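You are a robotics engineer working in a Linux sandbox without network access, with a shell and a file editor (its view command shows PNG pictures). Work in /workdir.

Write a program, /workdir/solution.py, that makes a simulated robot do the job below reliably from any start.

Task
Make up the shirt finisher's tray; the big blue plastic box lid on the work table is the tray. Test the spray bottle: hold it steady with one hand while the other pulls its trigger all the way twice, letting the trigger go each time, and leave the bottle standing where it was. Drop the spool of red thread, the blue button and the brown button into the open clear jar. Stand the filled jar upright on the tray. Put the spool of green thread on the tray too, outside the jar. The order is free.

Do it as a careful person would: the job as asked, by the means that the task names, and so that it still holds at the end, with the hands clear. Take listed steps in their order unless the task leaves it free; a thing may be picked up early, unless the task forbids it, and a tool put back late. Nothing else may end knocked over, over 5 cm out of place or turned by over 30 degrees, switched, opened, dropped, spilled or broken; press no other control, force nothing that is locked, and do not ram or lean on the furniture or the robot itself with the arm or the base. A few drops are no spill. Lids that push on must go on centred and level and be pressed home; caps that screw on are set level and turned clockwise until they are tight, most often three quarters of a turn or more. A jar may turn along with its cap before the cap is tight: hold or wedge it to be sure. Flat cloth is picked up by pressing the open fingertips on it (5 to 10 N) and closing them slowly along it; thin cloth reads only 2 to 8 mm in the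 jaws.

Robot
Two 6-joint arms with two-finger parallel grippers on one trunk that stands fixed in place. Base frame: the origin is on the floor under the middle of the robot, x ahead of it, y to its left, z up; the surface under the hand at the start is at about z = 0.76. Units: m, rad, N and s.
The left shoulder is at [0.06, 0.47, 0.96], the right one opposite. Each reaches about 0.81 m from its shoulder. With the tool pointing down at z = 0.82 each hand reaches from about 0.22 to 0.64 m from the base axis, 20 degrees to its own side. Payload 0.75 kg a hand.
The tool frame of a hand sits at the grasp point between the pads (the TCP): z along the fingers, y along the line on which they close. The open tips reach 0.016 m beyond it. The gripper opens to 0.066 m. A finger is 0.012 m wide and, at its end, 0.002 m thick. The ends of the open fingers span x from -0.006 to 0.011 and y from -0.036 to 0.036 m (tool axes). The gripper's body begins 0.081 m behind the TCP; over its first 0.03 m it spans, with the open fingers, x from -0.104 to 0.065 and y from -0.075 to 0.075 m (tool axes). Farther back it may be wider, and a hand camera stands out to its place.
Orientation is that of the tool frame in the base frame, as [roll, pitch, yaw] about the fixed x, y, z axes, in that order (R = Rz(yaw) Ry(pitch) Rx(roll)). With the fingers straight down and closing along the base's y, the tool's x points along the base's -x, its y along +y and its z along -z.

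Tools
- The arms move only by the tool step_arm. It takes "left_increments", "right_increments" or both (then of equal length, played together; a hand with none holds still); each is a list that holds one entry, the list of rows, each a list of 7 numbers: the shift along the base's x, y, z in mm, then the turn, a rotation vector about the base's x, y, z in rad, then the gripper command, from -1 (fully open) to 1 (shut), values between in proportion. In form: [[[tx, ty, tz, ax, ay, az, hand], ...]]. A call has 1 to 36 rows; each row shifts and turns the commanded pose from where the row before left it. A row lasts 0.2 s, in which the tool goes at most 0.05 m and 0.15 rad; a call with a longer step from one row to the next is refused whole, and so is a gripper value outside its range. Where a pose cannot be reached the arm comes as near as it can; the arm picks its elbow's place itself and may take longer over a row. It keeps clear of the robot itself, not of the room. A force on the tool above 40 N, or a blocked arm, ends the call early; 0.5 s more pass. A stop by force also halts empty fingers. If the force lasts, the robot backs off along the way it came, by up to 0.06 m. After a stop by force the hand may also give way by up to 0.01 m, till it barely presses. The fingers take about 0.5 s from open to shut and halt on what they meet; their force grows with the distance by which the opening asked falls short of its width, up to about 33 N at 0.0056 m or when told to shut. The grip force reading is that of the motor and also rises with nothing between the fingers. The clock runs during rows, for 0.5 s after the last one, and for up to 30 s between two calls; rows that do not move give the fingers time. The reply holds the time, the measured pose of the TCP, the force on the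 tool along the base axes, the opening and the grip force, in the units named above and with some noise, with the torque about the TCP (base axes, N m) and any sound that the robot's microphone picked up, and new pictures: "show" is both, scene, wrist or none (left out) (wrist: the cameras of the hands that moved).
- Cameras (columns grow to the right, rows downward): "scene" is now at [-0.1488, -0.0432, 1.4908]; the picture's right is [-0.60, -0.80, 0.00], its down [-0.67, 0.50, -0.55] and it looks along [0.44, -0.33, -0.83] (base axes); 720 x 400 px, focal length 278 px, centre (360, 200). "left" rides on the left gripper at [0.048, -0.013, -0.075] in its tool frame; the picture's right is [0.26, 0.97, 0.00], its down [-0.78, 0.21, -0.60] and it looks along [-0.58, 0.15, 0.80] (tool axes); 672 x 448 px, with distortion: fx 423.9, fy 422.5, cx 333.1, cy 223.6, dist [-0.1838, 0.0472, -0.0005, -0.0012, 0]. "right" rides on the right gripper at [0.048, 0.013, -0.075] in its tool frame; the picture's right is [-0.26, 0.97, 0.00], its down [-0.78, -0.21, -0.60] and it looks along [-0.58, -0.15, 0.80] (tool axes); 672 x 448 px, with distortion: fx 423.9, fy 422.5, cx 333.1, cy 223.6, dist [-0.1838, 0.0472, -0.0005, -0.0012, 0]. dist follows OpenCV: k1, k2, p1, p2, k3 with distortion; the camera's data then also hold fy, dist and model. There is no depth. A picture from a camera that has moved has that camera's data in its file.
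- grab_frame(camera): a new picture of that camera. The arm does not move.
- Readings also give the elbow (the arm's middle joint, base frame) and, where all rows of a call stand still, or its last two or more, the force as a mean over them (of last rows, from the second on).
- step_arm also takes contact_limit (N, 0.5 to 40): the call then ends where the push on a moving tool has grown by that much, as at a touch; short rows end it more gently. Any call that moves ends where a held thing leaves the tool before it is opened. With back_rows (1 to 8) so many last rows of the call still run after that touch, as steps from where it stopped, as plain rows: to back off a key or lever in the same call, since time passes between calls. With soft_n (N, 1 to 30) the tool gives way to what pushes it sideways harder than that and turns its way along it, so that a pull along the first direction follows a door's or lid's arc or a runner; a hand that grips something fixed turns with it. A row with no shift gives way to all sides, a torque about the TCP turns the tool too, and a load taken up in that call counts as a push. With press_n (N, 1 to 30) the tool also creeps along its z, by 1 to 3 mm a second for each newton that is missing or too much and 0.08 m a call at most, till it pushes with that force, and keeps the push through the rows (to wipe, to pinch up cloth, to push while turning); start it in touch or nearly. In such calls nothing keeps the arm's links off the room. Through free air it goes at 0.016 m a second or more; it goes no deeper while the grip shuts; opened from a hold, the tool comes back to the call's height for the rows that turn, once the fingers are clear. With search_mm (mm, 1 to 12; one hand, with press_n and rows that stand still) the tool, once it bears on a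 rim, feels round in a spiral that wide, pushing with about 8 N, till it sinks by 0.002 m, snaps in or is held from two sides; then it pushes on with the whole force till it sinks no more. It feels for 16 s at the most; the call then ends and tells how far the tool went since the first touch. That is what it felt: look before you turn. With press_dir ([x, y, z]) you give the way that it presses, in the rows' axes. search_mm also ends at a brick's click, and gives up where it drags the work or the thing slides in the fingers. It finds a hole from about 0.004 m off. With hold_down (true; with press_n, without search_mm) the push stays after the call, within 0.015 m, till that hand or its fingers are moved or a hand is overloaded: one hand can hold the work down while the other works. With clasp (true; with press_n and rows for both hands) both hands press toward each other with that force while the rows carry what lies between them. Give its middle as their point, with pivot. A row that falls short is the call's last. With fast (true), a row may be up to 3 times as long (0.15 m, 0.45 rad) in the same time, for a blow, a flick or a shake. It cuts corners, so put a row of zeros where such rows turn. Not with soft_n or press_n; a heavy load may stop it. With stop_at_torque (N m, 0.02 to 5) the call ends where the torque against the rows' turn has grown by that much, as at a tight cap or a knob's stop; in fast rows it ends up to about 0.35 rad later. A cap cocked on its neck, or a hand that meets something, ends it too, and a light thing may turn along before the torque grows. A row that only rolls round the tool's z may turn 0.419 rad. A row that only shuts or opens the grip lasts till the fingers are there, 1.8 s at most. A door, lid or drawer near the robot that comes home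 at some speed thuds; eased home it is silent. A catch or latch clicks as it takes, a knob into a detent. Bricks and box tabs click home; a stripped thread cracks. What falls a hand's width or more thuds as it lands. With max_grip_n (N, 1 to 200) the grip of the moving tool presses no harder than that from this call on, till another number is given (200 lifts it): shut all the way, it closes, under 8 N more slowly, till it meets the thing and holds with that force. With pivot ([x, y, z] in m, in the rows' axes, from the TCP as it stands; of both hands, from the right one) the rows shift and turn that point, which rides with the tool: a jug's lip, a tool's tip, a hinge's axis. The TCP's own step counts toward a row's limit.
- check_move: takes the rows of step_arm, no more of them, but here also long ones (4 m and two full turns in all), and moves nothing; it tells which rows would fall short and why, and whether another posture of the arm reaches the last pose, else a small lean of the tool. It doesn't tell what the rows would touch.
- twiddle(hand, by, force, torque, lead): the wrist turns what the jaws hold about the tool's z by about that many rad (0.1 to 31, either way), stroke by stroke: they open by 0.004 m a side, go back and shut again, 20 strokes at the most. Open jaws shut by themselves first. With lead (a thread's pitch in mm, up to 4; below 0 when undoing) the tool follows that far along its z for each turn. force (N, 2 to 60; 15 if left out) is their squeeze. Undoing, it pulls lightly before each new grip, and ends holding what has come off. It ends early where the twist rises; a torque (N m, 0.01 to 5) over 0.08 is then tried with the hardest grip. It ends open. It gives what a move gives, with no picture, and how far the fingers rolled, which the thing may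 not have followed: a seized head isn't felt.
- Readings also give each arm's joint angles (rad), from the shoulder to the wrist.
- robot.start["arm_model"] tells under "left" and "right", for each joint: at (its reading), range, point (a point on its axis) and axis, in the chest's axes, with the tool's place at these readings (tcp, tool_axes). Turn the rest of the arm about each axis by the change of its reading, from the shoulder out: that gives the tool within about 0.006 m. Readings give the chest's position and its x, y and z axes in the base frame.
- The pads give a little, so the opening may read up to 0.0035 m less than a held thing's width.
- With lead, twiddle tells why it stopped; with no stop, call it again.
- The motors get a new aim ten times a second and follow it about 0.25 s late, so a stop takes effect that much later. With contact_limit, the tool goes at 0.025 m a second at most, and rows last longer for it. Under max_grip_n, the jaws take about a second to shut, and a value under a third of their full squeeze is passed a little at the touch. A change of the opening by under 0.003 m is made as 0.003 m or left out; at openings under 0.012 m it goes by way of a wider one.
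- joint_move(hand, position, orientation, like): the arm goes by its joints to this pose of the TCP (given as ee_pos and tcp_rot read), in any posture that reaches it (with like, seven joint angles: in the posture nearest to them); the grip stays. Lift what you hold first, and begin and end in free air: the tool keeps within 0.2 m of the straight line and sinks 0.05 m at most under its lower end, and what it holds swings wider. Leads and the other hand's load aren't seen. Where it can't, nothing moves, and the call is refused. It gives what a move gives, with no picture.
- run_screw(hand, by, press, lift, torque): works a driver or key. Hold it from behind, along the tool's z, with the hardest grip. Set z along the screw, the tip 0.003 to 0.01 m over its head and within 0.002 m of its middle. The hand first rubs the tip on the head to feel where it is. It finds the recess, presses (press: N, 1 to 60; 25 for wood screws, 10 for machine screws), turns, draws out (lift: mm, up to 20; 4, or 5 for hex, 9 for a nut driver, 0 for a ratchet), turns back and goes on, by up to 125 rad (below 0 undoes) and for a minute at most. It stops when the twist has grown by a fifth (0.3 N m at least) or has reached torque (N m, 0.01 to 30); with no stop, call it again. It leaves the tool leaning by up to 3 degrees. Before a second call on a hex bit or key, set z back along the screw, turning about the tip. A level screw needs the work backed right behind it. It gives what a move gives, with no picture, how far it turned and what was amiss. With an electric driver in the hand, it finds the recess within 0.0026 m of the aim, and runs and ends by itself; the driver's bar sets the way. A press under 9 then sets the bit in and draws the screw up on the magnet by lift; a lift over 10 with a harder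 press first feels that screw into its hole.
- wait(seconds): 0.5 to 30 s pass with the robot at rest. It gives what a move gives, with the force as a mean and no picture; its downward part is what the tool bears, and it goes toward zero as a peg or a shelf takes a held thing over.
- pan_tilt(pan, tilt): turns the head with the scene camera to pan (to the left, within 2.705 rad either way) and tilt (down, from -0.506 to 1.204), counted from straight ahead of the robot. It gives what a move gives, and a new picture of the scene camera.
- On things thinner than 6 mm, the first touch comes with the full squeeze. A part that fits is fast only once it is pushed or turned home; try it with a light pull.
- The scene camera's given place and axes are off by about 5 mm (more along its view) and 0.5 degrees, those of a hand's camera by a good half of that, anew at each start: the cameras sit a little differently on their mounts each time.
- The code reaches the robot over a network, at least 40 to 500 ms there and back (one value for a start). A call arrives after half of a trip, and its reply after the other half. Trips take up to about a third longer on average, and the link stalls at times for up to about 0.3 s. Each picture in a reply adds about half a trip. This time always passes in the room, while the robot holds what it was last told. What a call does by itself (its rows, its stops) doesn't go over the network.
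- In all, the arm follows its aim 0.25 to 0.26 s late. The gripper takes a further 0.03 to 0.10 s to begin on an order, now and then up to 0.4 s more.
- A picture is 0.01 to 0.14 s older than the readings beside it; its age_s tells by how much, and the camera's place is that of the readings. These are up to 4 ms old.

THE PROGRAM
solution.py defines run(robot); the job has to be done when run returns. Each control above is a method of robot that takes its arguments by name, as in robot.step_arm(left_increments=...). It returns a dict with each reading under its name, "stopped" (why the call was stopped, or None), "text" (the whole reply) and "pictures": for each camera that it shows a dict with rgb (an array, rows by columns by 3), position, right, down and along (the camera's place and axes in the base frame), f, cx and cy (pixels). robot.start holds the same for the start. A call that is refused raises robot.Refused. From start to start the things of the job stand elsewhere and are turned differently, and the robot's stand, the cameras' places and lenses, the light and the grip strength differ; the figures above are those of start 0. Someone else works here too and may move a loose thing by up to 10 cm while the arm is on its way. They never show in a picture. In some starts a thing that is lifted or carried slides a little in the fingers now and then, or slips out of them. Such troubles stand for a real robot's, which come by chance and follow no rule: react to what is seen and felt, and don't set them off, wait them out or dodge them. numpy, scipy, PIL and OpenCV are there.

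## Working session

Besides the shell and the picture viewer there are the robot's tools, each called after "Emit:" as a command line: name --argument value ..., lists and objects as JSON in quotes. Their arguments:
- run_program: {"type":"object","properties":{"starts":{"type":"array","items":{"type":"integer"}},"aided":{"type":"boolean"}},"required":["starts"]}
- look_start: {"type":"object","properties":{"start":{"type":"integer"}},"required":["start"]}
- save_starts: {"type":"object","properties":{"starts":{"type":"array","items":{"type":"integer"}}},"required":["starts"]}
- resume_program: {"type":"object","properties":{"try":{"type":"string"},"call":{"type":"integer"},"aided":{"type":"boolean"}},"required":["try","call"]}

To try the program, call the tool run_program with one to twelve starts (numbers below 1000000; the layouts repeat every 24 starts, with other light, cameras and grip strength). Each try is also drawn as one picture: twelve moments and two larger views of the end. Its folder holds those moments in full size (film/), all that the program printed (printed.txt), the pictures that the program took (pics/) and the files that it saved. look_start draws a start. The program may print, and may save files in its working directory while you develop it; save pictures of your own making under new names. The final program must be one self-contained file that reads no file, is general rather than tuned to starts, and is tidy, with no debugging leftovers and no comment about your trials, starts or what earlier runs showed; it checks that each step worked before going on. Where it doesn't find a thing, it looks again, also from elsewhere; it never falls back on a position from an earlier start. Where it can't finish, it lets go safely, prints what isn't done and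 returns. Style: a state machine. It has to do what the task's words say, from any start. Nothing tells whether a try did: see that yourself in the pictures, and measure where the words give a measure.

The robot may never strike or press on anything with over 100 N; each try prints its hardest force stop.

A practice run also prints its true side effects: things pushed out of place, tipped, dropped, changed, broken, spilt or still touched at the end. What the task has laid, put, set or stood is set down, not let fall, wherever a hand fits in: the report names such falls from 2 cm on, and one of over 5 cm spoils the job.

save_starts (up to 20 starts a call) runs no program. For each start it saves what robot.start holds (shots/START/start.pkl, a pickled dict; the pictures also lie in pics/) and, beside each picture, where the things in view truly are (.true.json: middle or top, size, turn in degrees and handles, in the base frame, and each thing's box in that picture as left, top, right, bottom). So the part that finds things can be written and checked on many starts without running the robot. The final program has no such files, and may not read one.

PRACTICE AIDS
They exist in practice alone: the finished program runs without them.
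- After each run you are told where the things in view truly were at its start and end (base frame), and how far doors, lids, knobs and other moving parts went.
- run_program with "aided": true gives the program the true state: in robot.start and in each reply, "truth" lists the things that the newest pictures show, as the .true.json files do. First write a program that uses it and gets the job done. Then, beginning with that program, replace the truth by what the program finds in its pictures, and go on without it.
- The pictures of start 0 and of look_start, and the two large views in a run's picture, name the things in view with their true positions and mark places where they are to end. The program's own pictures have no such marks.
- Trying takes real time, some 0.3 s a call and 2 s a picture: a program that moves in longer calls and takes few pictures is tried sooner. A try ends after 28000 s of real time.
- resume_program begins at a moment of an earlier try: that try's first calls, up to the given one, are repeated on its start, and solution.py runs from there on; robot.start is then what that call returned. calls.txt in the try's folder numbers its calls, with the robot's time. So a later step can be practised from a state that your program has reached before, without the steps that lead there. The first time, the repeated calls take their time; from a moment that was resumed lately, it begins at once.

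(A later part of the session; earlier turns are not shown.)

```bash
cd /workdir && ls dev dev/p runs && wc -l dev/p/*.py && cat dev/p/1_base.py dev/p/2_arm.py
```

```text
dev:
005_start0_true.pkl
005_start1_true.pkl
ba.py
ba2.py
ba3.py
build.sh
e1.py
e2.py
e3.py
f_left.png
f_right.png
fake.py
fit1.py
geo.py
harness.py
lib.py
m.png
m2.png
mont.py
p
rect.py
scenes0.png
scenes1.png
scenes2.png
scenes3.png
summ.py
t1.py
t10.py
t11.py
t12.py
t13.py
t14.py
t15.py
t16.py
t17.py
t18.py
t2.py
t3.py
t4.py
t5.py
t6.py
t7.py
t8.py
t9.py
trace.py
x1.py
xlib.py
z.png
z2.png

dev/p:
1_base.py
2_arm.py
3_view.py
4_things.py
5_plan.py
6_job.py

runs:
002_start1
004_start0
005_start0
005_start1
006_start0
007_start0
007_start1
007_start19
007_start7
  184 dev/p/1_base.py
  152 dev/p/2_arm.py
  165 dev/p/3_view.py
  283 dev/p/4_things.py
  188 dev/p/5_plan.py
  451 dev/p/6_job.py
 1423 total
"""Makes up the shirt finisher's tray and tests the spray bottle.

The hands first photograph the table. These pictures calibrate both arms and show where the
things are. A state machine then does one part of the job after the other, looking again before
every grasp and checking every result. Units are m, rad and N, in the base frame.
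"""
import collections
import itertools

import cv2
import numpy as np
from scipy.optimize import least_squares
from scipy.sparse.csgraph import dijkstra
from scipy.spatial.distance import cdist
from scipy.spatial.transform import Rotation

TABLE = 0.76
UP = np.array([0.0, 0.0, 1.0])


class Failure(Exception):
    """A step did not work."""


# ---------------------------------------------------------------- geometry

def unit(v):
    v = np.asarray(v, float)
    return v / np.maximum(np.linalg.norm(v, axis=-1, keepdims=True), 1e-12)


def heading(angle):
    """Level unit vectors at these angles from the x axis."""
    return np.stack([np.cos(angle), np.sin(angle), np.zeros_like(angle)], -1)


def spin(axis, angle):
    """Rotation matrices about the x (0), y (1) or z (2) axis."""
    angle = np.asarray(angle, float)
    i, j = (axis + 1) % 3, (axis + 2) % 3
    m = np.zeros(angle.shape + (3, 3))
    m[..., axis, axis] = 1
    m[..., i, i] = m[..., j, j] = np.cos(angle)
    m[..., j, i] = np.sin(angle)
    m[..., i, j] = -np.sin(angle)
    return m


def rotation_vector(matrix):
    return Rotation.from_matrix(matrix).as_rotvec()


def pointing(yaw, tilt):
    """Tool axes with a level closing line; the fingers lean by tilt from straight down toward yaw."""
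    return spin(2, yaw) @ spin(1, np.pi - np.asarray(tilt, float))


def combinations(*values):
    """Every combination of the values, as one flat array for each argument."""
    return [a.ravel() for a in np.meshgrid(*values, indexing="ij")]


# ---------------------------------------------------------------- the arms' shape

SHOULDER = {"left": np.array([0.06, 0.47, 0.96]), "right": np.array([0.06, -0.47, 0.96])}
MIRROR = {"left": -1.0, "right": 1.0}
UPPER_ARM, FOREARM, HAND = np.array([0.05955, 0.0, 0.3]), 0.3, 0.2
JOINT_LOW = np.array([-2.9, -1.6, 0.6, -2.9, -1.7, -2.9])
JOINT_HIGH = np.array([2.9, 1.15, 2.85, 2.9, 2.05, 2.9])
STRAIGHT_WRIST = 0.3            # a wrist that is bent by less than this is nearly singular
FULL_GAP = 0.066
TIP = np.array([0.0036, 0.0, 0.0158])   # middle of the fingers' ends, in the tool frame
TIP_HALF_WIDTH = 0.0047
NO_LOAD = np.zeros((0, 3))

# Spheres (x, y, z, radius) that fill a finger, y counted from its pad, and the gripper's body.
FINGER = 1e-3 * np.array([
    [1, 1.5, 13.3, 2.5], [6.3, 1.5, 13.3, 2.5], [0, 3.5, 6, 4], [6.5, 3.5, 6, 4],
    [0, 5.5, -4, 5.5], [7, 5.5, -4, 5.5], [-1, 8, -16, 8], [8, 8, -16, 8],
    [-2, 11, -32, 11], [9, 11, -32, 11], [-2, 14, -52, 14], [16, 14, -52, 14],
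    [-2, 15, -72, 15], [16, 15, -72, 15]])
BODY = 1e-3 * np.array(
    [[x, y, -98, 20] for x in (-10, 14) for y in (-58, -29, 0, 29, 58)]
    + [[-78, -10, -108, 30], [-78, 10, -108, 30], [-45, 0, -118, 27], [48, -13, -86, 22],
       [48, 13, -86, 22], [0, 0, -130, 42], [0, 0, -165, 38], [0, 0, -200, 42]])


def links(side, q):
    """Elbow, wrist, TCP and tool axes for joint angles q."""
    axes = spin(2, q[..., 0]) @ spin(1, q[..., 1])
    elbow = SHOULDER[side] + axes @ UPPER_ARM
    axes = axes @ spin(1, q[..., 2])
    wrist = elbow + FOREARM * axes[..., 2]
    axes = axes @ spin(2, q[..., 3]) @ spin(1, q[..., 4]) @ spin(2, q[..., 5])
    return elbow, wrist, wrist + HAND * axes[..., 2], axes


def forward(side, q):
    return links(side, q)[2:]


def inverse(side, position, axes, bend):
    """Joint angles for tool poses, with the wrist bent to the side of bend; NaN if out of reach."""
    d = position - HAND * axes[..., 2] - SHOULDER[side]
    out = np.hypot(d[..., 0], d[..., 1])
    upper, crook = np.linalg.norm(UPPER_ARM), np.arctan2(UPPER_ARM[0], UPPER_ARM[2])
    cosine = (out ** 2 + d[..., 2] ** 2 - upper ** 2 - FOREARM ** 2) / (2 * upper * FOREARM)
    fold = np.arccos(np.clip(cosine, -1, 1))
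    waist = np.arctan2(d[..., 1], d[..., 0])
    lift = np.arctan2(out, d[..., 2]) - np.arctan2(FOREARM * np.sin(fold), upper + FOREARM * cosine)
    m = np.swapaxes(spin(2, waist) @ spin(1, lift + fold), -1, -2) @ axes
    q = np.stack([waist, lift - crook, fold + crook,
                  np.arctan2(bend * m[..., 1, 2], bend * m[..., 0, 2]),
                  bend * np.arccos(np.clip(m[..., 2, 2], -1, 1)),
                  np.arctan2(bend * m[..., 2, 1], -bend * m[..., 2, 0])], -1)
    good = ((q > JOINT_LOW) & (q < JOINT_HIGH)).all(-1) & (np.abs(q[..., 4]) > STRAIGHT_WRIST)
    return np.where(good[..., None], q, np.nan)


def reachable(q):
    return np.isfinite(q[..., 0])


def arm_spheres(side, q, gap, load=NO_LOAD):
    """Centres and radii of spheres that fill the arm: first its load, then the fingers, then the rest."""
    finger = FINGER + [0, gap / 2, 0, 0]
    hand = np.vstack([np.c_[load, np.zeros(len(load))], finger, finger * [1, -1, 1, 1], BODY])
    elbow, wrist, tcp, axes = links(side, q)
    centres = [tcp[..., None, :] + hand[:, :3] @ np.swapaxes(axes, -1, -2),
               wrist[..., None, :] + np.linspace(0.17, 1, 6)[:, None] * (elbow - wrist)[..., None, :]]
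    return np.concatenate(centres, -2), np.r_[hand[:, 3], np.full(5, 0.042), 0.055]


# ---------------------------------------------------------------- obstacles and routes

def block(centre, z, half=(0.0, 0.0), corner=0.0, yaw=0.0, skin=0.0):
    """An upright block from z[0] to z[1], grown by corner sideways and by skin all round."""
    return [centre[0], centre[1], z[0], z[1], half[0], half[1], corner, yaw, skin]


def distances(points, blocks):
    """Signed distance of each point to the nearest of the blocks."""
    x, y, low, high, half_x, half_y, corner, yaw, skin = np.array(blocks, np.float32).T
    points = points.astype(np.float32)
    dx, dy, z = points[..., :1] - x, points[..., 1:2] - y, points[..., 2:]
    a = np.abs(dx * np.cos(yaw) + dy * np.sin(yaw)) - half_x
    b = np.abs(dy * np.cos(yaw) - dx * np.sin(yaw)) - half_y

    def join(u, v):
        return np.sqrt(np.maximum(u, 0) ** 2 + np.maximum(v, 0) ** 2) + np.minimum(np.maximum(u, v), 0)

    return (join(join(a, b) - corner, np.maximum(low - z, z - high)) - skin).min(-1)


def shortest_route(nodes, weights, passable):
    """The shortest chain of passable legs from nodes[0] to nodes[1], or None."""
    cost = cdist(nodes * weights, nodes * weights) + 0.05
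    cleared = set()
    for _ in range(500):
        length, before = dijkstra(cost, indices=0, return_predecessors=True)
        if not np.isfinite(length[1]):
            return None
        chain = [1]
        while chain[0] != 0:
            chain.insert(0, before[chain[0]])
        for a, b in zip(chain, chain[1:]):
            if (a, b) not in cleared and not passable(nodes[a], nodes[b]):
                cost[a, b] = cost[b, a] = 0
                break
            cleared.add((a, b))
        else:
            return nodes[chain]
    return None


def between(a, b, count):
    return a + np.linspace(0, 1, int(count) + 1)[:, None] * (b - a)


def eased(count):
    """Shares of a move for so many rows, starting and ending gently."""
    share = np.linspace(0, 1, int(count) + 1)[1:]
    return share - 0.1 * np.sin(2 * np.pi * share)


# ---------------------------------------------------------------- moving an arm

class Arm:
    """One arm. Joint angles are true ones: the readings plus the calibrated offsets."""

    def __init__(self, robot, side):
        self.robot, self.side, self.partner = robot, side, None
        self.errors = np.zeros(12)          # joint offsets, then the camera's shift and turn on its mount
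        self.opening = FULL_GAP             # as commanded
        self.load, self.carried = NO_LOAD, None
        self.drift = np.zeros(6)            # which way each joint last ran, from -1 to 1
        self.bias = np.zeros(6)
        self.read(robot.start)
        self.rejoin()
        first = View(robot.start["pictures"][side], self)
        self.mount, self.frame = first.mount, first.filled

    def read(self, reply):
        q, mirror = reply[self.side + "_joint angles"], MIRROR[self.side]
        self.reading = np.array([mirror * q[0], q[1], q[3], mirror * q[4], q[5], mirror * q[6]])
        self.gap = reply[self.side + "_finger_gap"]
        self.force = np.array(reply.get(self.side + "_mean force") or reply[self.side + "_ft_force"])

    @property
    def q(self):
        return self.reading + self.errors[:6]

    @property
    def pose(self):
        return forward(self.side, self.q)

    def solve(self, position, axes):
        return inverse(self.side, position, axes, np.sign(self.q[4]))

    def call(self, control, **arguments):
        try:
            reply = getattr(self.robot, control)(**arguments)
        except self.robot.Refused as refusal:
            raise Failure(f"a move of the {self.side} arm was refused: {refusal}") from None
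        self.read(reply)
        self.partner.read(reply)
        return reply

    def lag(self, q):
        """How far the command has to lead the joints to make up for their load and friction."""
        elbow, wrist, tcp, _ = links(self.side, q)
        torque = (7.9 * elbow + 8.9 * wrist + 2.3 * tcp - 19.1 * SHOULDER[self.side]) @ heading(q[0])
        sag = np.array([0, -3.0 * torque, -7, 0, 0, 0])
        friction = np.array([3, 5 + 1.5 * abs(torque), 7.5, 3.5, 4.5, 3])
        return 1e-3 * (sag + friction * self.drift)

    def rejoin(self):
        """Takes up the command again where a stop or a press has left the arm."""
        self.target, self.bias = self.q, np.zeros(6)
        self.sent = forward(self.side, self.reading + self.lag(self.q))

    def row(self, q):
        self.drift = np.clip(self.drift + (q - self.target) / 0.002, -1, 1)
        self.target = q
        position, axes = forward(self.side, q - self.errors[:6] + self.lag(q) + self.bias)
        shift, turn = position - self.sent[0], rotation_vector(axes @ self.sent[1].T)
        self.sent = position, axes
        return [*map(float, 1000 * shift), *map(float, turn), float(1 - 2 * self.opening / FULL_GAP)]

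    def follow(self, path, **options):
        """Plays one row for each set of joint angles. Tells whether an asked-for touch ended it."""
        for first in range(0, len(path), 36):
            before = self.sent
            rows = [self.row(q) for q in path[first:first + 36]]
            try:
                reply = self.call("step_arm", **{self.side + "_increments": [rows]}, **options)
            except Failure:
                self.sent, self.target = before, self.q
                raise
            if reply["stopped"] or "press_n" in options:
                self.rejoin()
            if reply["stopped"]:
                if "as much as was asked" in reply["stopped"]:
                    return True
                raise Failure(f"the {self.side} arm {reply['stopped']}")
        return False

    def leap(self, q):
        """Goes by the joints, which is the way through a straight wrist."""
        position, axes = forward(self.side, q - self.errors[:6])
        mirror = MIRROR[self.side]
        like = [mirror * q[0], q[1], 0, q[2], mirror * q[3], q[4], mirror * q[5]]
        reply = self.call("joint_move", hand=self.side, position=position.tolist(), like=list(map(float, like)),
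                          orientation=Rotation.from_matrix(axes).as_euler("xyz").tolist())
        self.sent, self.target = (position, axes), q
        if reply["stopped"]:
            self.rejoin()
            raise Failure(f"the {self.side} arm {reply['stopped']}")

    def swing(self, q):
        """Moves on a straight line in joint space."""
        start = self.target
        positions, axes = forward(self.side, between(start, q, 20))
        way = np.linalg.norm(np.diff(positions, axis=0), axis=1).max()
        turn = np.linalg.norm(rotation_vector(axes[1:] @ np.swapaxes(axes[:-1], 1, 2)), axis=1).max()
        count = 2 + 20 * max(way / 0.018, turn / 0.062, np.abs(q - start).max() / 20 / 0.08)
        path = start + eased(count)[:, None] * (q - start)
        straight = np.flatnonzero(np.abs(path[:, 4]) < 0.8 * STRAIGHT_WRIST)
        if len(straight):
            self.follow(path[:straight[0]])
            self.leap(path[min(straight[-1] + 1, len(path) - 1)])
            path = path[straight[-1] + 2:]
        self.follow(path)
        if np.abs(self.q - q).max() > 0.12:
            self.rejoin()
            raise Failure(f"the {self.side} arm did not get where it was sent")

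    def slide(self, position, axes=None, step=0.008, **options):
        """Moves the tool on a straight line. Tells whether an asked-for touch ended the move."""
        start, start_axes = forward(self.side, self.target)
        turn = np.zeros(3) if axes is None else rotation_vector(axes @ start_axes.T)
        share = eased(1.5 + max(np.linalg.norm(position - start) / step, np.linalg.norm(turn) / 0.05))[:, None]
        path = self.solve(start + share * (position - start),
                          Rotation.from_rotvec(share * turn).as_matrix() @ start_axes)
        if not reachable(path).all() or np.abs(np.diff(np.vstack([self.target, path]), axis=0)).max() > 0.5:
            raise Failure(f"the {self.side} arm cannot move straight to {np.round(position, 3)}")
        return self.follow(path, **options)

    def settle(self, tolerance=0.0015):
        """Corrects the command until the tool has come to its target."""
        goal = self.target
        for _ in range(5):
            if np.linalg.norm(self.pose[0] - forward(self.side, goal)[0]) < tolerance:
                return
            error = np.clip(goal - self.q, -0.03, 0.03)
            self.drift = np.clip(self.drift + np.sign(error) * np.maximum(np.abs(error) - 0.001, 0) / 0.004, -1, 1)
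            self.bias = np.clip(self.bias + 0.7 * error, -0.05, 0.05)
            self.follow([goal, goal])

    def open(self, gap=FULL_GAP, rows=2):
        gaps = np.linspace(self.gap, min(gap, FULL_GAP), rows + 1)[1:]
        self.load, self.carried = NO_LOAD, None
        for self.opening in gaps:
            self.follow([self.target])

    def shut(self, force):
        self.opening = 0.0
        self.follow([self.target] * 8, max_grip_n=force)

    def window(self):
        """The pixels of the hand's camera that its fingers and load leave free."""
        return hand_window(self.frame, self.mount, self.gap, self.load)

    def photograph(self):
        return View(self.robot.grab_frame(camera=self.side)["pictures"][self.side], self)
```

```bash
cd /workdir && cat dev/p/3_view.py dev/p/4_things.py
```

```text
# ---------------------------------------------------------------- pictures and calibration

FOCAL, SIZE = 423.0, (780, 490)         # of the pictures, once they are rid of distortion
CENTRE = np.array(SIZE) / 2
FINGER_APEX = np.array([[0.0083, -0.0335, 0.0155], [0.0083, 0.0335, 0.0155]])
# Corners of the two convex parts of a finger, y counted from its pad.
FINGER_OUTLINE = [1e-3 * np.array(corners) for corners in (
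    [[9, -1, 17], [-2, -1, 17], [9, 3, 17], [-2, 3, 17], [21, -1, -45], [-16, -1, -45], [21, 27, -45], [-16, 27, -45],
     [-22, -1, -70], [-22, 27, -70]],
    [[20, -1, -36], [20, 27, -36], [28, -1, -45], [28, 27, -45], [32, -1, -60], [32, 27, -60],
     [-16, -1, -60], [-16, 27, -60]])]


class View:
    """A hand camera's picture, with the camera's calibrated place."""

    def __init__(self, picture, arm):
        self.arm, self.reading, self.gap, self.load = arm, arm.reading, arm.gap, arm.load
        tcp, axes = forward(arm.side, arm.reading)
        u, _, v = np.linalg.svd(np.column_stack([picture[key] for key in ("right", "down", "along")]))
        self.mount = (np.array(picture["position"]) - tcp) @ axes, axes.T @ u @ v
        lens = np.array([[picture["f"], 0, picture["cx"]], [0, picture.get("fy", picture["f"]), picture["cy"]], [0, 0, 1]])
        ideal = np.array([[FOCAL, 0, CENTRE[0]], [0, FOCAL, CENTRE[1]], [0, 0, 1]])
        maps = cv2.initUndistortRectifyMap(lens, np.array(picture.get("dist", [0] * 5), float), None, ideal,
                                           SIZE, cv2.CV_32FC1)
        raw = np.ascontiguousarray(picture["rgb"], np.uint8)
        self.rgb = cv2.remap(raw, *maps, cv2.INTER_CUBIC, borderMode=cv2.BORDER_REPLICATE)
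        self.filled = cv2.erode(cv2.remap(np.ones(raw.shape[:2], np.uint8), *maps, cv2.INTER_NEAREST), np.ones((5, 5)),
                                borderValue=0)
        self.other_arm = arm.partner and arm_spheres(arm.partner.side, arm.partner.q, arm.partner.gap)
        self.maps = {}
        self.renew()

    def camera(self, errors):
        """Place and axes of the camera, in the tool frame and in the base frame, for these errors."""
        place = self.mount[0] + errors[6:9]
        turned = Rotation.from_rotvec(errors[9:]).as_matrix() @ self.mount[1]
        tcp, axes = forward(self.arm.side, self.reading + errors[:6])
        return (place, turned), (tcp + axes @ place, axes @ turned)

    def renew(self):
        """Applies the arm's calibration and marks the pixels that the robot itself leaves free."""
        in_tool, (self.position, self.axes) = self.camera(self.arm.errors)
        self.free = hand_window(self.filled, in_tool, self.gap, self.load)
        if self.other_arm:
            for centre, radius in zip((self.other_arm[0] - self.position) @ self.axes, self.other_arm[1]):
                if centre[2] > max(radius, 0.6 * np.hypot(*centre[:2])):
                    pixel = CENTRE + FOCAL * centre[:2] / centre[2]
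                    size = FOCAL * radius * np.linalg.norm(centre) / centre[2] ** 2
                    cv2.circle(self.free, pixel.astype(int).tolist(), int(size), 0, -1)

    def project(self, points):
        return project(points, self.position, self.axes)


def hand_window(frame, mount, gap, load):
    """The frame without the pixels that the fingers and their load cover."""
    free = frame.copy()
    parts = [(part + [0, gap / 2, 0]) * [1, sign, 1] for part in FINGER_OUTLINE for sign in (-1, 1)]
    for part in filter(len, parts + [load]):
        cv2.fillConvexPoly(free, cv2.convexHull(project(part, *mount).astype(np.int32)), 0)
    return cv2.erode(free, np.ones((5, 5)))


def project(points, position, axes):
    local = (points - position) @ axes
    return CENTRE + FOCAL * local[..., :2] / np.maximum(local[..., 2:], 0.005)


def rays(pixels):
    flat = (np.asarray(pixels, float) - CENTRE) / FOCAL
    return unit(np.concatenate([flat, np.ones_like(flat[..., :1])], -1))


def finger_apexes(views):
    """Pixels of the open fingers' outermost corners: they stay dark in all pictures of one hand."""
    bright = np.sort([view.rgb.max(2) for view in views], axis=0)[-2]
    expected = project(FINGER_APEX, *views[0].mount)
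    dark = (cv2.GaussianBlur(bright, (0, 0), 1) < 0.5 * (40 + np.median(bright[:100]))).astype(np.uint8)
    dark = cv2.morphologyEx(dark, cv2.MORPH_OPEN, np.ones((3, 3)))
    pixels = np.argwhere(dark)[:, ::-1]
    found = []
    for apex, other in (expected, expected[::-1]):
        near = pixels[np.linalg.norm(pixels - apex, axis=1) < 70]
        if not len(near):
            return None
        found.append(near[np.argmax(near @ [0.5 * np.sign(other[0] - apex[0]), -1])])
    return np.array(found, float)


def match_features(views):
    """Pairs of rays to the same spot: the two views' numbers and the two directions."""
    sift = cv2.SIFT_create(1200, contrastThreshold=0.015, enable_precise_upscale=True)
    features = []
    for view in views:
        mask = cv2.erode(view.free, np.ones((9, 9)))
        points, words = sift.detectAndCompute(cv2.cvtColor(view.rgb, cv2.COLOR_RGB2GRAY), mask)
        if len(points) > 10:
            features.append((rays([p.pt for p in points]), np.sqrt(words / words.sum(1, keepdims=True))))
        else:
            features.append(None)
    pairs = []
    for i, j in itertools.combinations(range(len(views)), 2):
        if features[i] is None or features[j] is None or np.linalg.norm(views[i].position - views[j].position) < 0.03:
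            continue
        likeness = features[i][1] @ features[j][1].T
        best = likeness.argmax(1)
        second, first = np.sqrt(np.maximum(2 - 2 * np.partition(likeness, -2, axis=1)[:, -2:], 0)).T
        good = (first < 0.78 * second) & (likeness.argmax(0)[best] == np.arange(len(best)))
        pairs += [(i, j, *a, *b) for a, b in zip(features[i][0][good], features[j][0][best[good]])]
    pairs = np.reshape(pairs, (-1, 8))
    return pairs[:, 0].astype(int), pairs[:, 1].astype(int), pairs[:, 2:5], pairs[:, 5:]


def calibrate(arms, views, matches, marks=()):
    """Fits the joint offsets and camera mounts so that all pictures agree; returns how many matches do.

    marks holds, for spots of known height, that height and the (view, pixel) sightings.
    """
    spread = np.tile([0.02, 0.007, 0.007, 0.03, 0.03, 0.03] + [0.004] * 3 + [0.004] * 3, (len(arms), 1))
    own = [[view for view in views if view.arm is arm and view.gap > FULL_GAP - 0.001] for arm in arms]
    apexes = [finger_apexes(some) if len(some) > 2 else None for some in own]
    first, second, first_rays, second_rays = matches

    def misses(x):
        errors = dict(zip(arms, x.reshape(spread.shape) * spread))
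        cameras = {view: view.camera(errors[view.arm]) for view in views}
        positions, axes = (np.array([cameras[view][1][k] for view in views]) for k in (0, 1))
        a = np.einsum("nij,nj->ni", axes[first], first_rays)
        b = np.einsum("nij,nj->ni", axes[second], second_rays)
        baseline = unit(positions[second] - positions[first])
        across_a, across_b = np.cross(baseline, a), np.cross(baseline, b)
        epipolar = FOCAL * (across_a * b).sum(1) / np.sqrt((across_a ** 2 + across_b ** 2).sum(1) + 1e-9)
        rest = [np.zeros(0)]
        for some, apex in zip(own, apexes):
            if apex is not None:
                rest.append((project(FINGER_APEX, *cameras[some[0]][0]) - apex).ravel())
        for z, sightings in marks:
            spots = []
            for view, pixel in sightings:
                position, turned = cameras[view][1]
                direction = turned @ rays(pixel)
                spots.append((position + direction * (z - position[2]) / direction[2])[:2])
            rest.append(2000 * (spots - np.mean(spots, axis=0)).ravel())
        return epipolar, np.concatenate(rest)

    x = (np.array([arm.errors for arm in arms]) / spread).ravel()
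    for scale in (3, 1.5, 1) if marks else (30, 20, 12, 7, 4, 2.5, 1.5, 1, 1):
        epipolar, rest = misses(x)
        weights = 0.7 / scale / (1 + (epipolar / scale) ** 2)
        rest_weights = 1 / np.sqrt(1 + (rest / (2 * scale)) ** 2)

        def residuals(trial):
            epipolar, rest = misses(trial)
            return np.r_[weights * epipolar, rest_weights * rest, trial]

        x = least_squares(residuals, x, max_nfev=3).x
    for arm, errors in zip(arms, x.reshape(spread.shape) * spread):
        arm.target = arm.target + (errors - arm.errors)[:6]
        arm.errors = errors
    for view in views:
        view.renew()
    return int((np.abs(misses(x)[0]) < 1).sum())


# ---------------------------------------------------------------- the things and how they are found

TRAY_HALF, TRAY_CORNER, TRAY_TOP, TRAY_FLOOR = np.array([0.14, 0.18]), 0.05, 0.023, 0.02
SPOOL_HEIGHT, SPOOL_RADIUS, JAR_HEIGHT = 0.043, 0.014, 0.132
TRIGGER_PIVOT, TRIGGER_TRAVEL = np.array([0.035, 0.0, 0.233]), np.radians(20)


def lathe(*rings):
    """Corners of a round part, from (height, radius) pairs in mm."""
    circle = heading(np.linspace(0, 2 * np.pi, 32, endpoint=False))
    return 1e-3 * np.vstack([radius * circle + height * UP for height, radius in rings])


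def slab(width, *corners):
    """Corners of a flat part, from its width and its (x, z) outline in mm."""
    return 1e-3 * np.array([[x, y, z] for x, z in corners for y in (-width / 2, width / 2)])


def spool(thread, flange, thickness):
    top = 1000 * SPOOL_HEIGHT
    return [(lathe((0, 14), (thickness, 14)), flange), (lathe((thickness, 12), (top - thickness, 12)), thread),
            (lathe((top - thickness, 14), (top, 14)), flange)]


def tray_slab():
    corners = lathe((1, 1000 * TRAY_CORNER), (1000 * TRAY_TOP, 1000 * TRAY_CORNER))
    return corners + np.sign(corners + 1e-9) * np.r_[TRAY_HALF - TRAY_CORNER, 0]


# Convex parts of each thing, with their colours. The spray bottle's nozzle points along its x.
SHAPES = {
    "tray": [(tray_slab(), "blue")],
    "bottle": [(lathe((0, 32), (100, 34), (130, 34), (155, 30), (163, 28), (171, 22), (178, 17)), "clear"),
               (lathe((185, 18), (204, 18)), "navy"),
               (slab(23.5, (-30, 222), (-21, 243), (-7, 251.5), (46, 251.5), (46, 233), (10, 233)), "plain"),
               (slab(23.5, (-30, 222), (-23, 218), (12, 218), (18, 233)), "plain"),
               (lathe((46, 7.2), (59, 7.2))[:, ::-1] + 0.2415 * UP, "navy"),
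               (slab(11, (31, 233), (41, 233), (42, 205), (36, 205)), "navy"),
               (slab(11, (36, 205), (42, 205), (50, 184), (46, 182)), "navy")],
    "jar": [(lathe((0, 31), (6, 35), (101, 35), (104, 24)), "clear"),
            (lathe((104, 22.5), (133, 24)), "clear"), (lathe((133, 23.5)), "clear")],
    "red spool": spool("red", "plain", 2),
    "green spool": spool("green", "wood", 6),
    "blue button": [(lathe((2, 11), (3.5, 11)), "blue")],
    "brown button": [(lathe((2, 11), (3.5, 11)), "brown")],
}
# The colour that gives each thing away, its height and the width of its patch.
TELLTALES = {"tray": ("blue", 0.02, 0.28), "bottle": ("navy", 0.194, 0.034),
             "red spool": ("red", 0.018, 0.022), "green spool": ("green", 0.018, 0.022),
             "blue button": ("blue", 0.003, 0.02), "brown button": ("brown", 0.003, 0.02)}
# Edge strength and share of the right colour from which on a thing counts as seen.
LEAST_MATCH = {"tray": (0.8, 0.1), "bottle": (0.85, 0.2), "jar": (0.7, 0.0), "spool": (0.8, 0.1), "button": (1.0, 0.1)}


class Thing:
    """A thing of the job: place is the spot under its middle, on what it stands on."""

    def __init__(self, name, place, yaw=0.0, lying=False):
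        self.name, self.place, self.yaw, self.lying = name, np.array(place, float), yaw, lying
        self.kind = name.split()[-1]
        self.reach = {"tray": 0.18, "bottle": 0.06, "jar": 0.035}.get(self.kind, 0.02)
        self.height = max(corners[:, 2].max() for corners, _ in SHAPES[name])
        self.match = self.edge = self.colour = 0.0

    def moved(self, shift=(0, 0, 0), turn=0.0):
        return Thing(self.name, self.place + shift, self.yaw + turn, self.lying)

    def parts(self):
        axes, origin = spin(2, self.yaw), self.place
        if self.lying:
            axes = axes @ spin(1, np.pi / 2)
            origin = origin + SPOOL_RADIUS * UP - SPOOL_HEIGHT / 2 * axes[:, 2]
        return [(origin + corners @ axes.T, colour) for corners, colour in SHAPES[self.name]]

    def blocks(self):
        def part(low, high, radius, half=(0, 0), ahead=0.0):
            return block(self.place + ahead * heading(self.yaw), self.place[2] + np.array([low, high]), half, radius, self.yaw)

        if self.kind == "tray":
            return [part(0, TRAY_TOP, TRAY_CORNER, TRAY_HALF - TRAY_CORNER)]
        if self.kind == "bottle":
            return [part(0, 0.13, 0.035), part(0.13, 0.168, 0.032), part(0.168, 0.22, 0.02),
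                    part(0.216, 0.252, 0.011, (0.036, 0), 0.014), part(0.181, 0.22, 0.007, (0.003, 0), 0.041)]
        if self.kind == "jar":
            return [part(0, 0.103, 0.035), part(0.103, JAR_HEIGHT, 0.0235)]
        if self.kind == "button":
            return [part(0, 0.004, 0.011)]
        if self.lying:
            return [part(0, 2 * SPOOL_RADIUS, 0, (SPOOL_HEIGHT / 2, SPOOL_RADIUS))]
        return [part(0, SPOOL_HEIGHT, SPOOL_RADIUS)]


def ramp(value, low, high):
    return np.clip((value - low) / (high - low), 0, 1)


def colour_map(view, colour):
    """How much each pixel has of this colour, from 0 to 1."""
    if colour not in view.maps:
        red, green, blue = np.moveaxis(np.log(cv2.GaussianBlur(view.rgb, (0, 0), 0.8).astype(np.float32) + 8), 2, 0)
        warm, yellow = red - green, green - blue
        view.maps[colour] = {
            "blue": lambda: ramp(-warm - yellow, 0.2, 0.55) * ramp(-warm, 0.03, 0.15),
            "navy": lambda: ramp(-yellow, 0.2, 0.45) * ramp(-warm / np.maximum(-yellow, 0.1), 0.5, 0.3),
            "red": lambda: ramp(warm, 0.35, 0.7) * ramp(yellow, 0.35, 0.15),
            "green": lambda: ramp(-warm, 0.03, 0.2) * ramp(yellow, 0.15, 0.4),
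            "wood": lambda: ramp(warm, 0.05, 0.15) * ramp(yellow, 0.2, 0.35),
            "brown": lambda: ramp(warm, 0.12, 0.28) * ramp(yellow, 0.05, 0.15) * ramp(green, 5.1, 4.8),
        }[colour]()
    return view.maps[colour]


def slope_map(view, blur):
    """The products xx, xy and yy of the picture's slopes, averaged over the colours."""
    if blur not in view.maps:
        smooth = cv2.GaussianBlur(view.rgb.astype(np.float32), (0, 0), blur)
        x, y = (cv2.Sobel(smooth, cv2.CV_32F, *order, scale=blur / 8) for order in ((1, 0), (0, 1)))
        view.maps[blur] = np.dstack([(x * x).mean(2), (x * y).mean(2), (y * y).mean(2)])
    return view.maps[blur]


def sample(image, pixels):
    pixels = pixels.astype(np.float32)
    return cv2.remap(image, pixels[..., 0], pixels[..., 1], cv2.INTER_LINEAR)


def outline(thing, view, others=(), spacing=4.0):
    """Spots on the edges that the view should show, the edges' outward normals and their parts' colours."""
    parts = [(corners, colour, True) for corners, colour in thing.parts()]
    parts += [(*part, False) for other in others for part in other.parts() if part[1] != "clear"]
    parts.sort(key=lambda part: np.linalg.norm(part[0].mean(0) - view.position))
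    spots, normals, colours, covers = [np.zeros((0, 3))], [np.zeros((0, 2))], [], []
    for corners, colour, wanted in parts:
        if ((corners - view.position) @ view.axes[:, 2]).min() < 0.02:
            continue
        pixels = view.project(corners)
        hull = cv2.convexHull(pixels.astype(np.float32), returnPoints=False).ravel()
        sides = pixels[np.roll(hull, -1)] - pixels[hull]
        outward = unit(sides[:, ::-1] * [1, -1])
        if wanted:
            lengths = np.linalg.norm(sides, axis=1)
            at = np.linspace(0, lengths.sum(), int(np.clip(lengths.sum() / spacing, 8, 120)), endpoint=False)
            side = np.searchsorted(np.cumsum(lengths), at, side="right")
            share = 1 - (np.cumsum(lengths)[side] - at) / lengths[side]
            edge = corners[hull[side]] + share[:, None] * (corners[np.roll(hull, -1)[side]] - corners[hull[side]])
            inner = view.project(edge) - 1.5 * outward[side]
            seen = np.ones(len(edge), bool)
            for cover_normals, cover_levels in covers:
                seen &= (inner @ cover_normals.T > cover_levels).any(1)
            spots.append(edge[seen])
            normals.append(outward[side][seen])
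            colours += [colour] * seen.sum()
        if colour != "clear":
            covers.append((outward, (outward * pixels[hull]).sum(1)))
    return np.vstack(spots), np.vstack(normals), np.array(colours)


def agreement(thing, view, steps, others=(), blur=0.9, spacing=4.0):
    """For each step (x, y, turn) of the thing: how many of its edge spots are in sight, how strong the
    picture's edges are there, and how many of the spots should and do have their part's colour."""
    spots, normals, colours = outline(thing, view, others, spacing)
    sums = np.zeros((4, len(steps)))
    if not len(spots):
        return sums
    arms = spots - thing.place
    moved = spots + np.c_[steps[:, :2], np.zeros(len(steps))][:, None] + steps[:, 2, None, None] * np.cross(UP, arms)
    pixels = view.project(moved)
    free = sample(view.free, pixels)
    xx, xy, yy = np.moveaxis(sample(slope_map(view, blur), pixels), 2, 0)
    across = xx * normals[:, 0] ** 2 + 2 * xy * normals[:, 0] * normals[:, 1] + yy * normals[:, 1] ** 2
    edge = np.sqrt(np.maximum(across, 0)) - np.sqrt(np.maximum(xx + yy - across, 0))
    sums[0], sums[1] = free.sum(1), (free * np.sign(edge) * np.log1p(np.abs(edge) / 1.5)).sum(1)
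    for colour in set(colours) - {"clear", "plain"}:
        some = colours == colour
        sums[2] += free[:, some].sum(1)
        sums[3] += (free[:, some] * sample(colour_map(view, colour), pixels[:, some] - 2.2 * normals[some])).sum(1)
    return sums


def align(thing, views, span, count, others=(), turn=0.0, blur=0.9, spacing=4.0):
    """The thing at the best of count by count places within span (and of some turns within turn)."""
    offsets = np.linspace(-span, span, count)
    steps = np.column_stack(combinations(offsets, offsets, np.linspace(-turn, turn, 7) if turn else [0.0]))
    seen, edges, due, coloured = sum(agreement(thing, view, steps, others, blur, spacing) for view in views)
    edge, colour = edges / (seen + 10), coloured / (due + 5)
    best = np.argmax(edge + colour)
    found = thing.moved(np.r_[steps[best, :2], 0], steps[best, 2])
    found.match, found.edge, found.colour, found.seen = edge[best] + colour[best], edge[best], colour[best], seen[best]
    return found


def refine(thing, views, span, others=()):
    """The thing at its best place near the given one."""
    pixel = min(np.linalg.norm(view.position - thing.place) for view in views) / FOCAL
    turning = thing.lying or thing.kind in ("bottle", "tray")
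    while span > 0.4 * pixel:
        step = max(min(span / 4, 3 * pixel), span / 12)
        turn = 1.5 * span / thing.reach if turning else 0.0
        thing = align(thing, views, span, 2 * int(np.ceil(span / step)) + 1, others, turn, 2.0 if step > 1.5 * pixel else 0.9)
        span = min(span / 2.5, 1.3 * step)
    return thing


def colour_peaks(name, views, low, high, count):
    """The places between low and high where the views best agree on a patch of the thing's colour."""
    colour, height, width = TELLTALES[name]
    cell = min(0.01, width / 8)
    x, y = (np.arange(a - width, b + width, cell) for a, b in zip(low, high))
    grid = np.column_stack(combinations(x, y, TABLE + height)).reshape(len(x), len(y), 3)
    total, seen = np.zeros((2, len(x), len(y)), np.float32)
    for view in views:
        pixels = view.project(grid)
        free = sample(view.free, pixels)
        total += free * sample(colour_map(view, colour), pixels)
        seen += free
    if name == "tray":
        score = cv2.blur((total - 0.35 * seen) / (seen + 0.2), (2 * TRAY_HALF[::-1] / cell).astype(int).tolist())
    else:
        share = total / (seen + 0.5)
        score = cv2.GaussianBlur(share, (0, 0), 0.3 * width / cell) - cv2.GaussianBlur(share, (0, 0), width / cell)
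    inside = ((grid[..., :2] >= low) & (grid[..., :2] <= high)).all(-1)
    peaks = (score == cv2.dilate(score, np.ones((7, 7)))) & (score > 0.03) & inside
    return [np.r_[spot[:2], TABLE] for spot in grid[peaks][np.argsort(-score[peaks])[:count]]]


def tray_overhang(tray, place):
    """How far a place lies outside of the tray's edge (inside: below zero)."""
    return float(distances(np.r_[place[:2], TABLE], [np.r_[tray.blocks()[0][:2], -1, 2, tray.blocks()[0][4:]]]))


def convincing(thing):
    edge, colour = LEAST_MATCH[thing.kind]
    return thing.edge >= edge and thing.colour >= colour


def in_sight(thing, view, others=()):
    """The share of the thing's edges that the view shows."""
    return agreement(thing, view, np.zeros((1, 3)), others)[0, 0] / max(len(outline(thing, view)[0]), 1)


def search(name, views, low, high, known):
    """The thing's likeliest pose between low and high, or None. known holds the other things."""
    others = [thing for thing in known.values() if thing.name not in (name, "tray")]
    if name == "jar":
        places = np.column_stack(combinations(*(np.arange(a + 0.02, b + 0.02, 0.04) for a, b in zip(low, high)), TABLE))
        span, count = 0.02, 11
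    elif name == "tray":
        places, span, count = colour_peaks(name, views, low, high, 2), 0.04, 13
    else:
        places, span, count = colour_peaks(name, views, low, high, 3), 0.01, 7
    poses = {"bottle": [(yaw, False) for yaw in np.arange(16) * np.pi / 8],
             "tray": [(yaw, False) for yaw in np.arange(-4, 4) * np.pi / 8],
             "spool": [(0.0, False)] + [(yaw, True) for yaw in np.arange(8) * np.pi / 8]}
    guesses = []
    for place in places:
        if name != "tray" and "tray" in known and tray_overhang(known["tray"], place) < -0.01:
            place = place + TRAY_FLOOR * UP
        near = [view for view in views if np.abs(view.project(place + 0.05 * UP) - CENTRE).max() < 450]
        for yaw, lying in poses.get(name.split()[-1], [(0.0, False)]) if near else []:
            guesses.append(align(Thing(name, place, yaw, lying), near, span, count, turn=0.17 * (name in poses),
                                 blur=2.0, spacing=8.0))
    if name != "bottle" and "bottle" in known:
        guesses = [guess for guess in guesses
                   if np.linalg.norm((guess.place - known["bottle"].place)[:2]) > 0.025 + guess.reach]
    guesses.sort(key=lambda guess: -guess.match)
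    found = [refine(guess, views, span / 2, others) for guess in guesses[:4]]
    return max(filter(convincing, found), key=lambda thing: thing.match, default=None)


def landmarks(things, views):
    """The tops of the buttons and standing spools: their heights and where each view shows them."""
    marks = []
    for thing in things:
        if thing.kind in ("button", "spool") and not thing.lying:
            others = [other for other in things if other is not thing and other.name != "tray"]
            top = (SPOOL_HEIGHT if thing.kind == "spool" else 0.003) * UP
            seen = [(view, refine(thing, [view], 0.004, others)) for view in views if in_sight(thing, view, others) > 0.85]
            sightings = [(view, view.project(found.place + top)) for view, found in seen if convincing(found)]
            if len(sightings) > 2:
                marks.append((thing.place[2] + top[2], sightings))
    return marks
```

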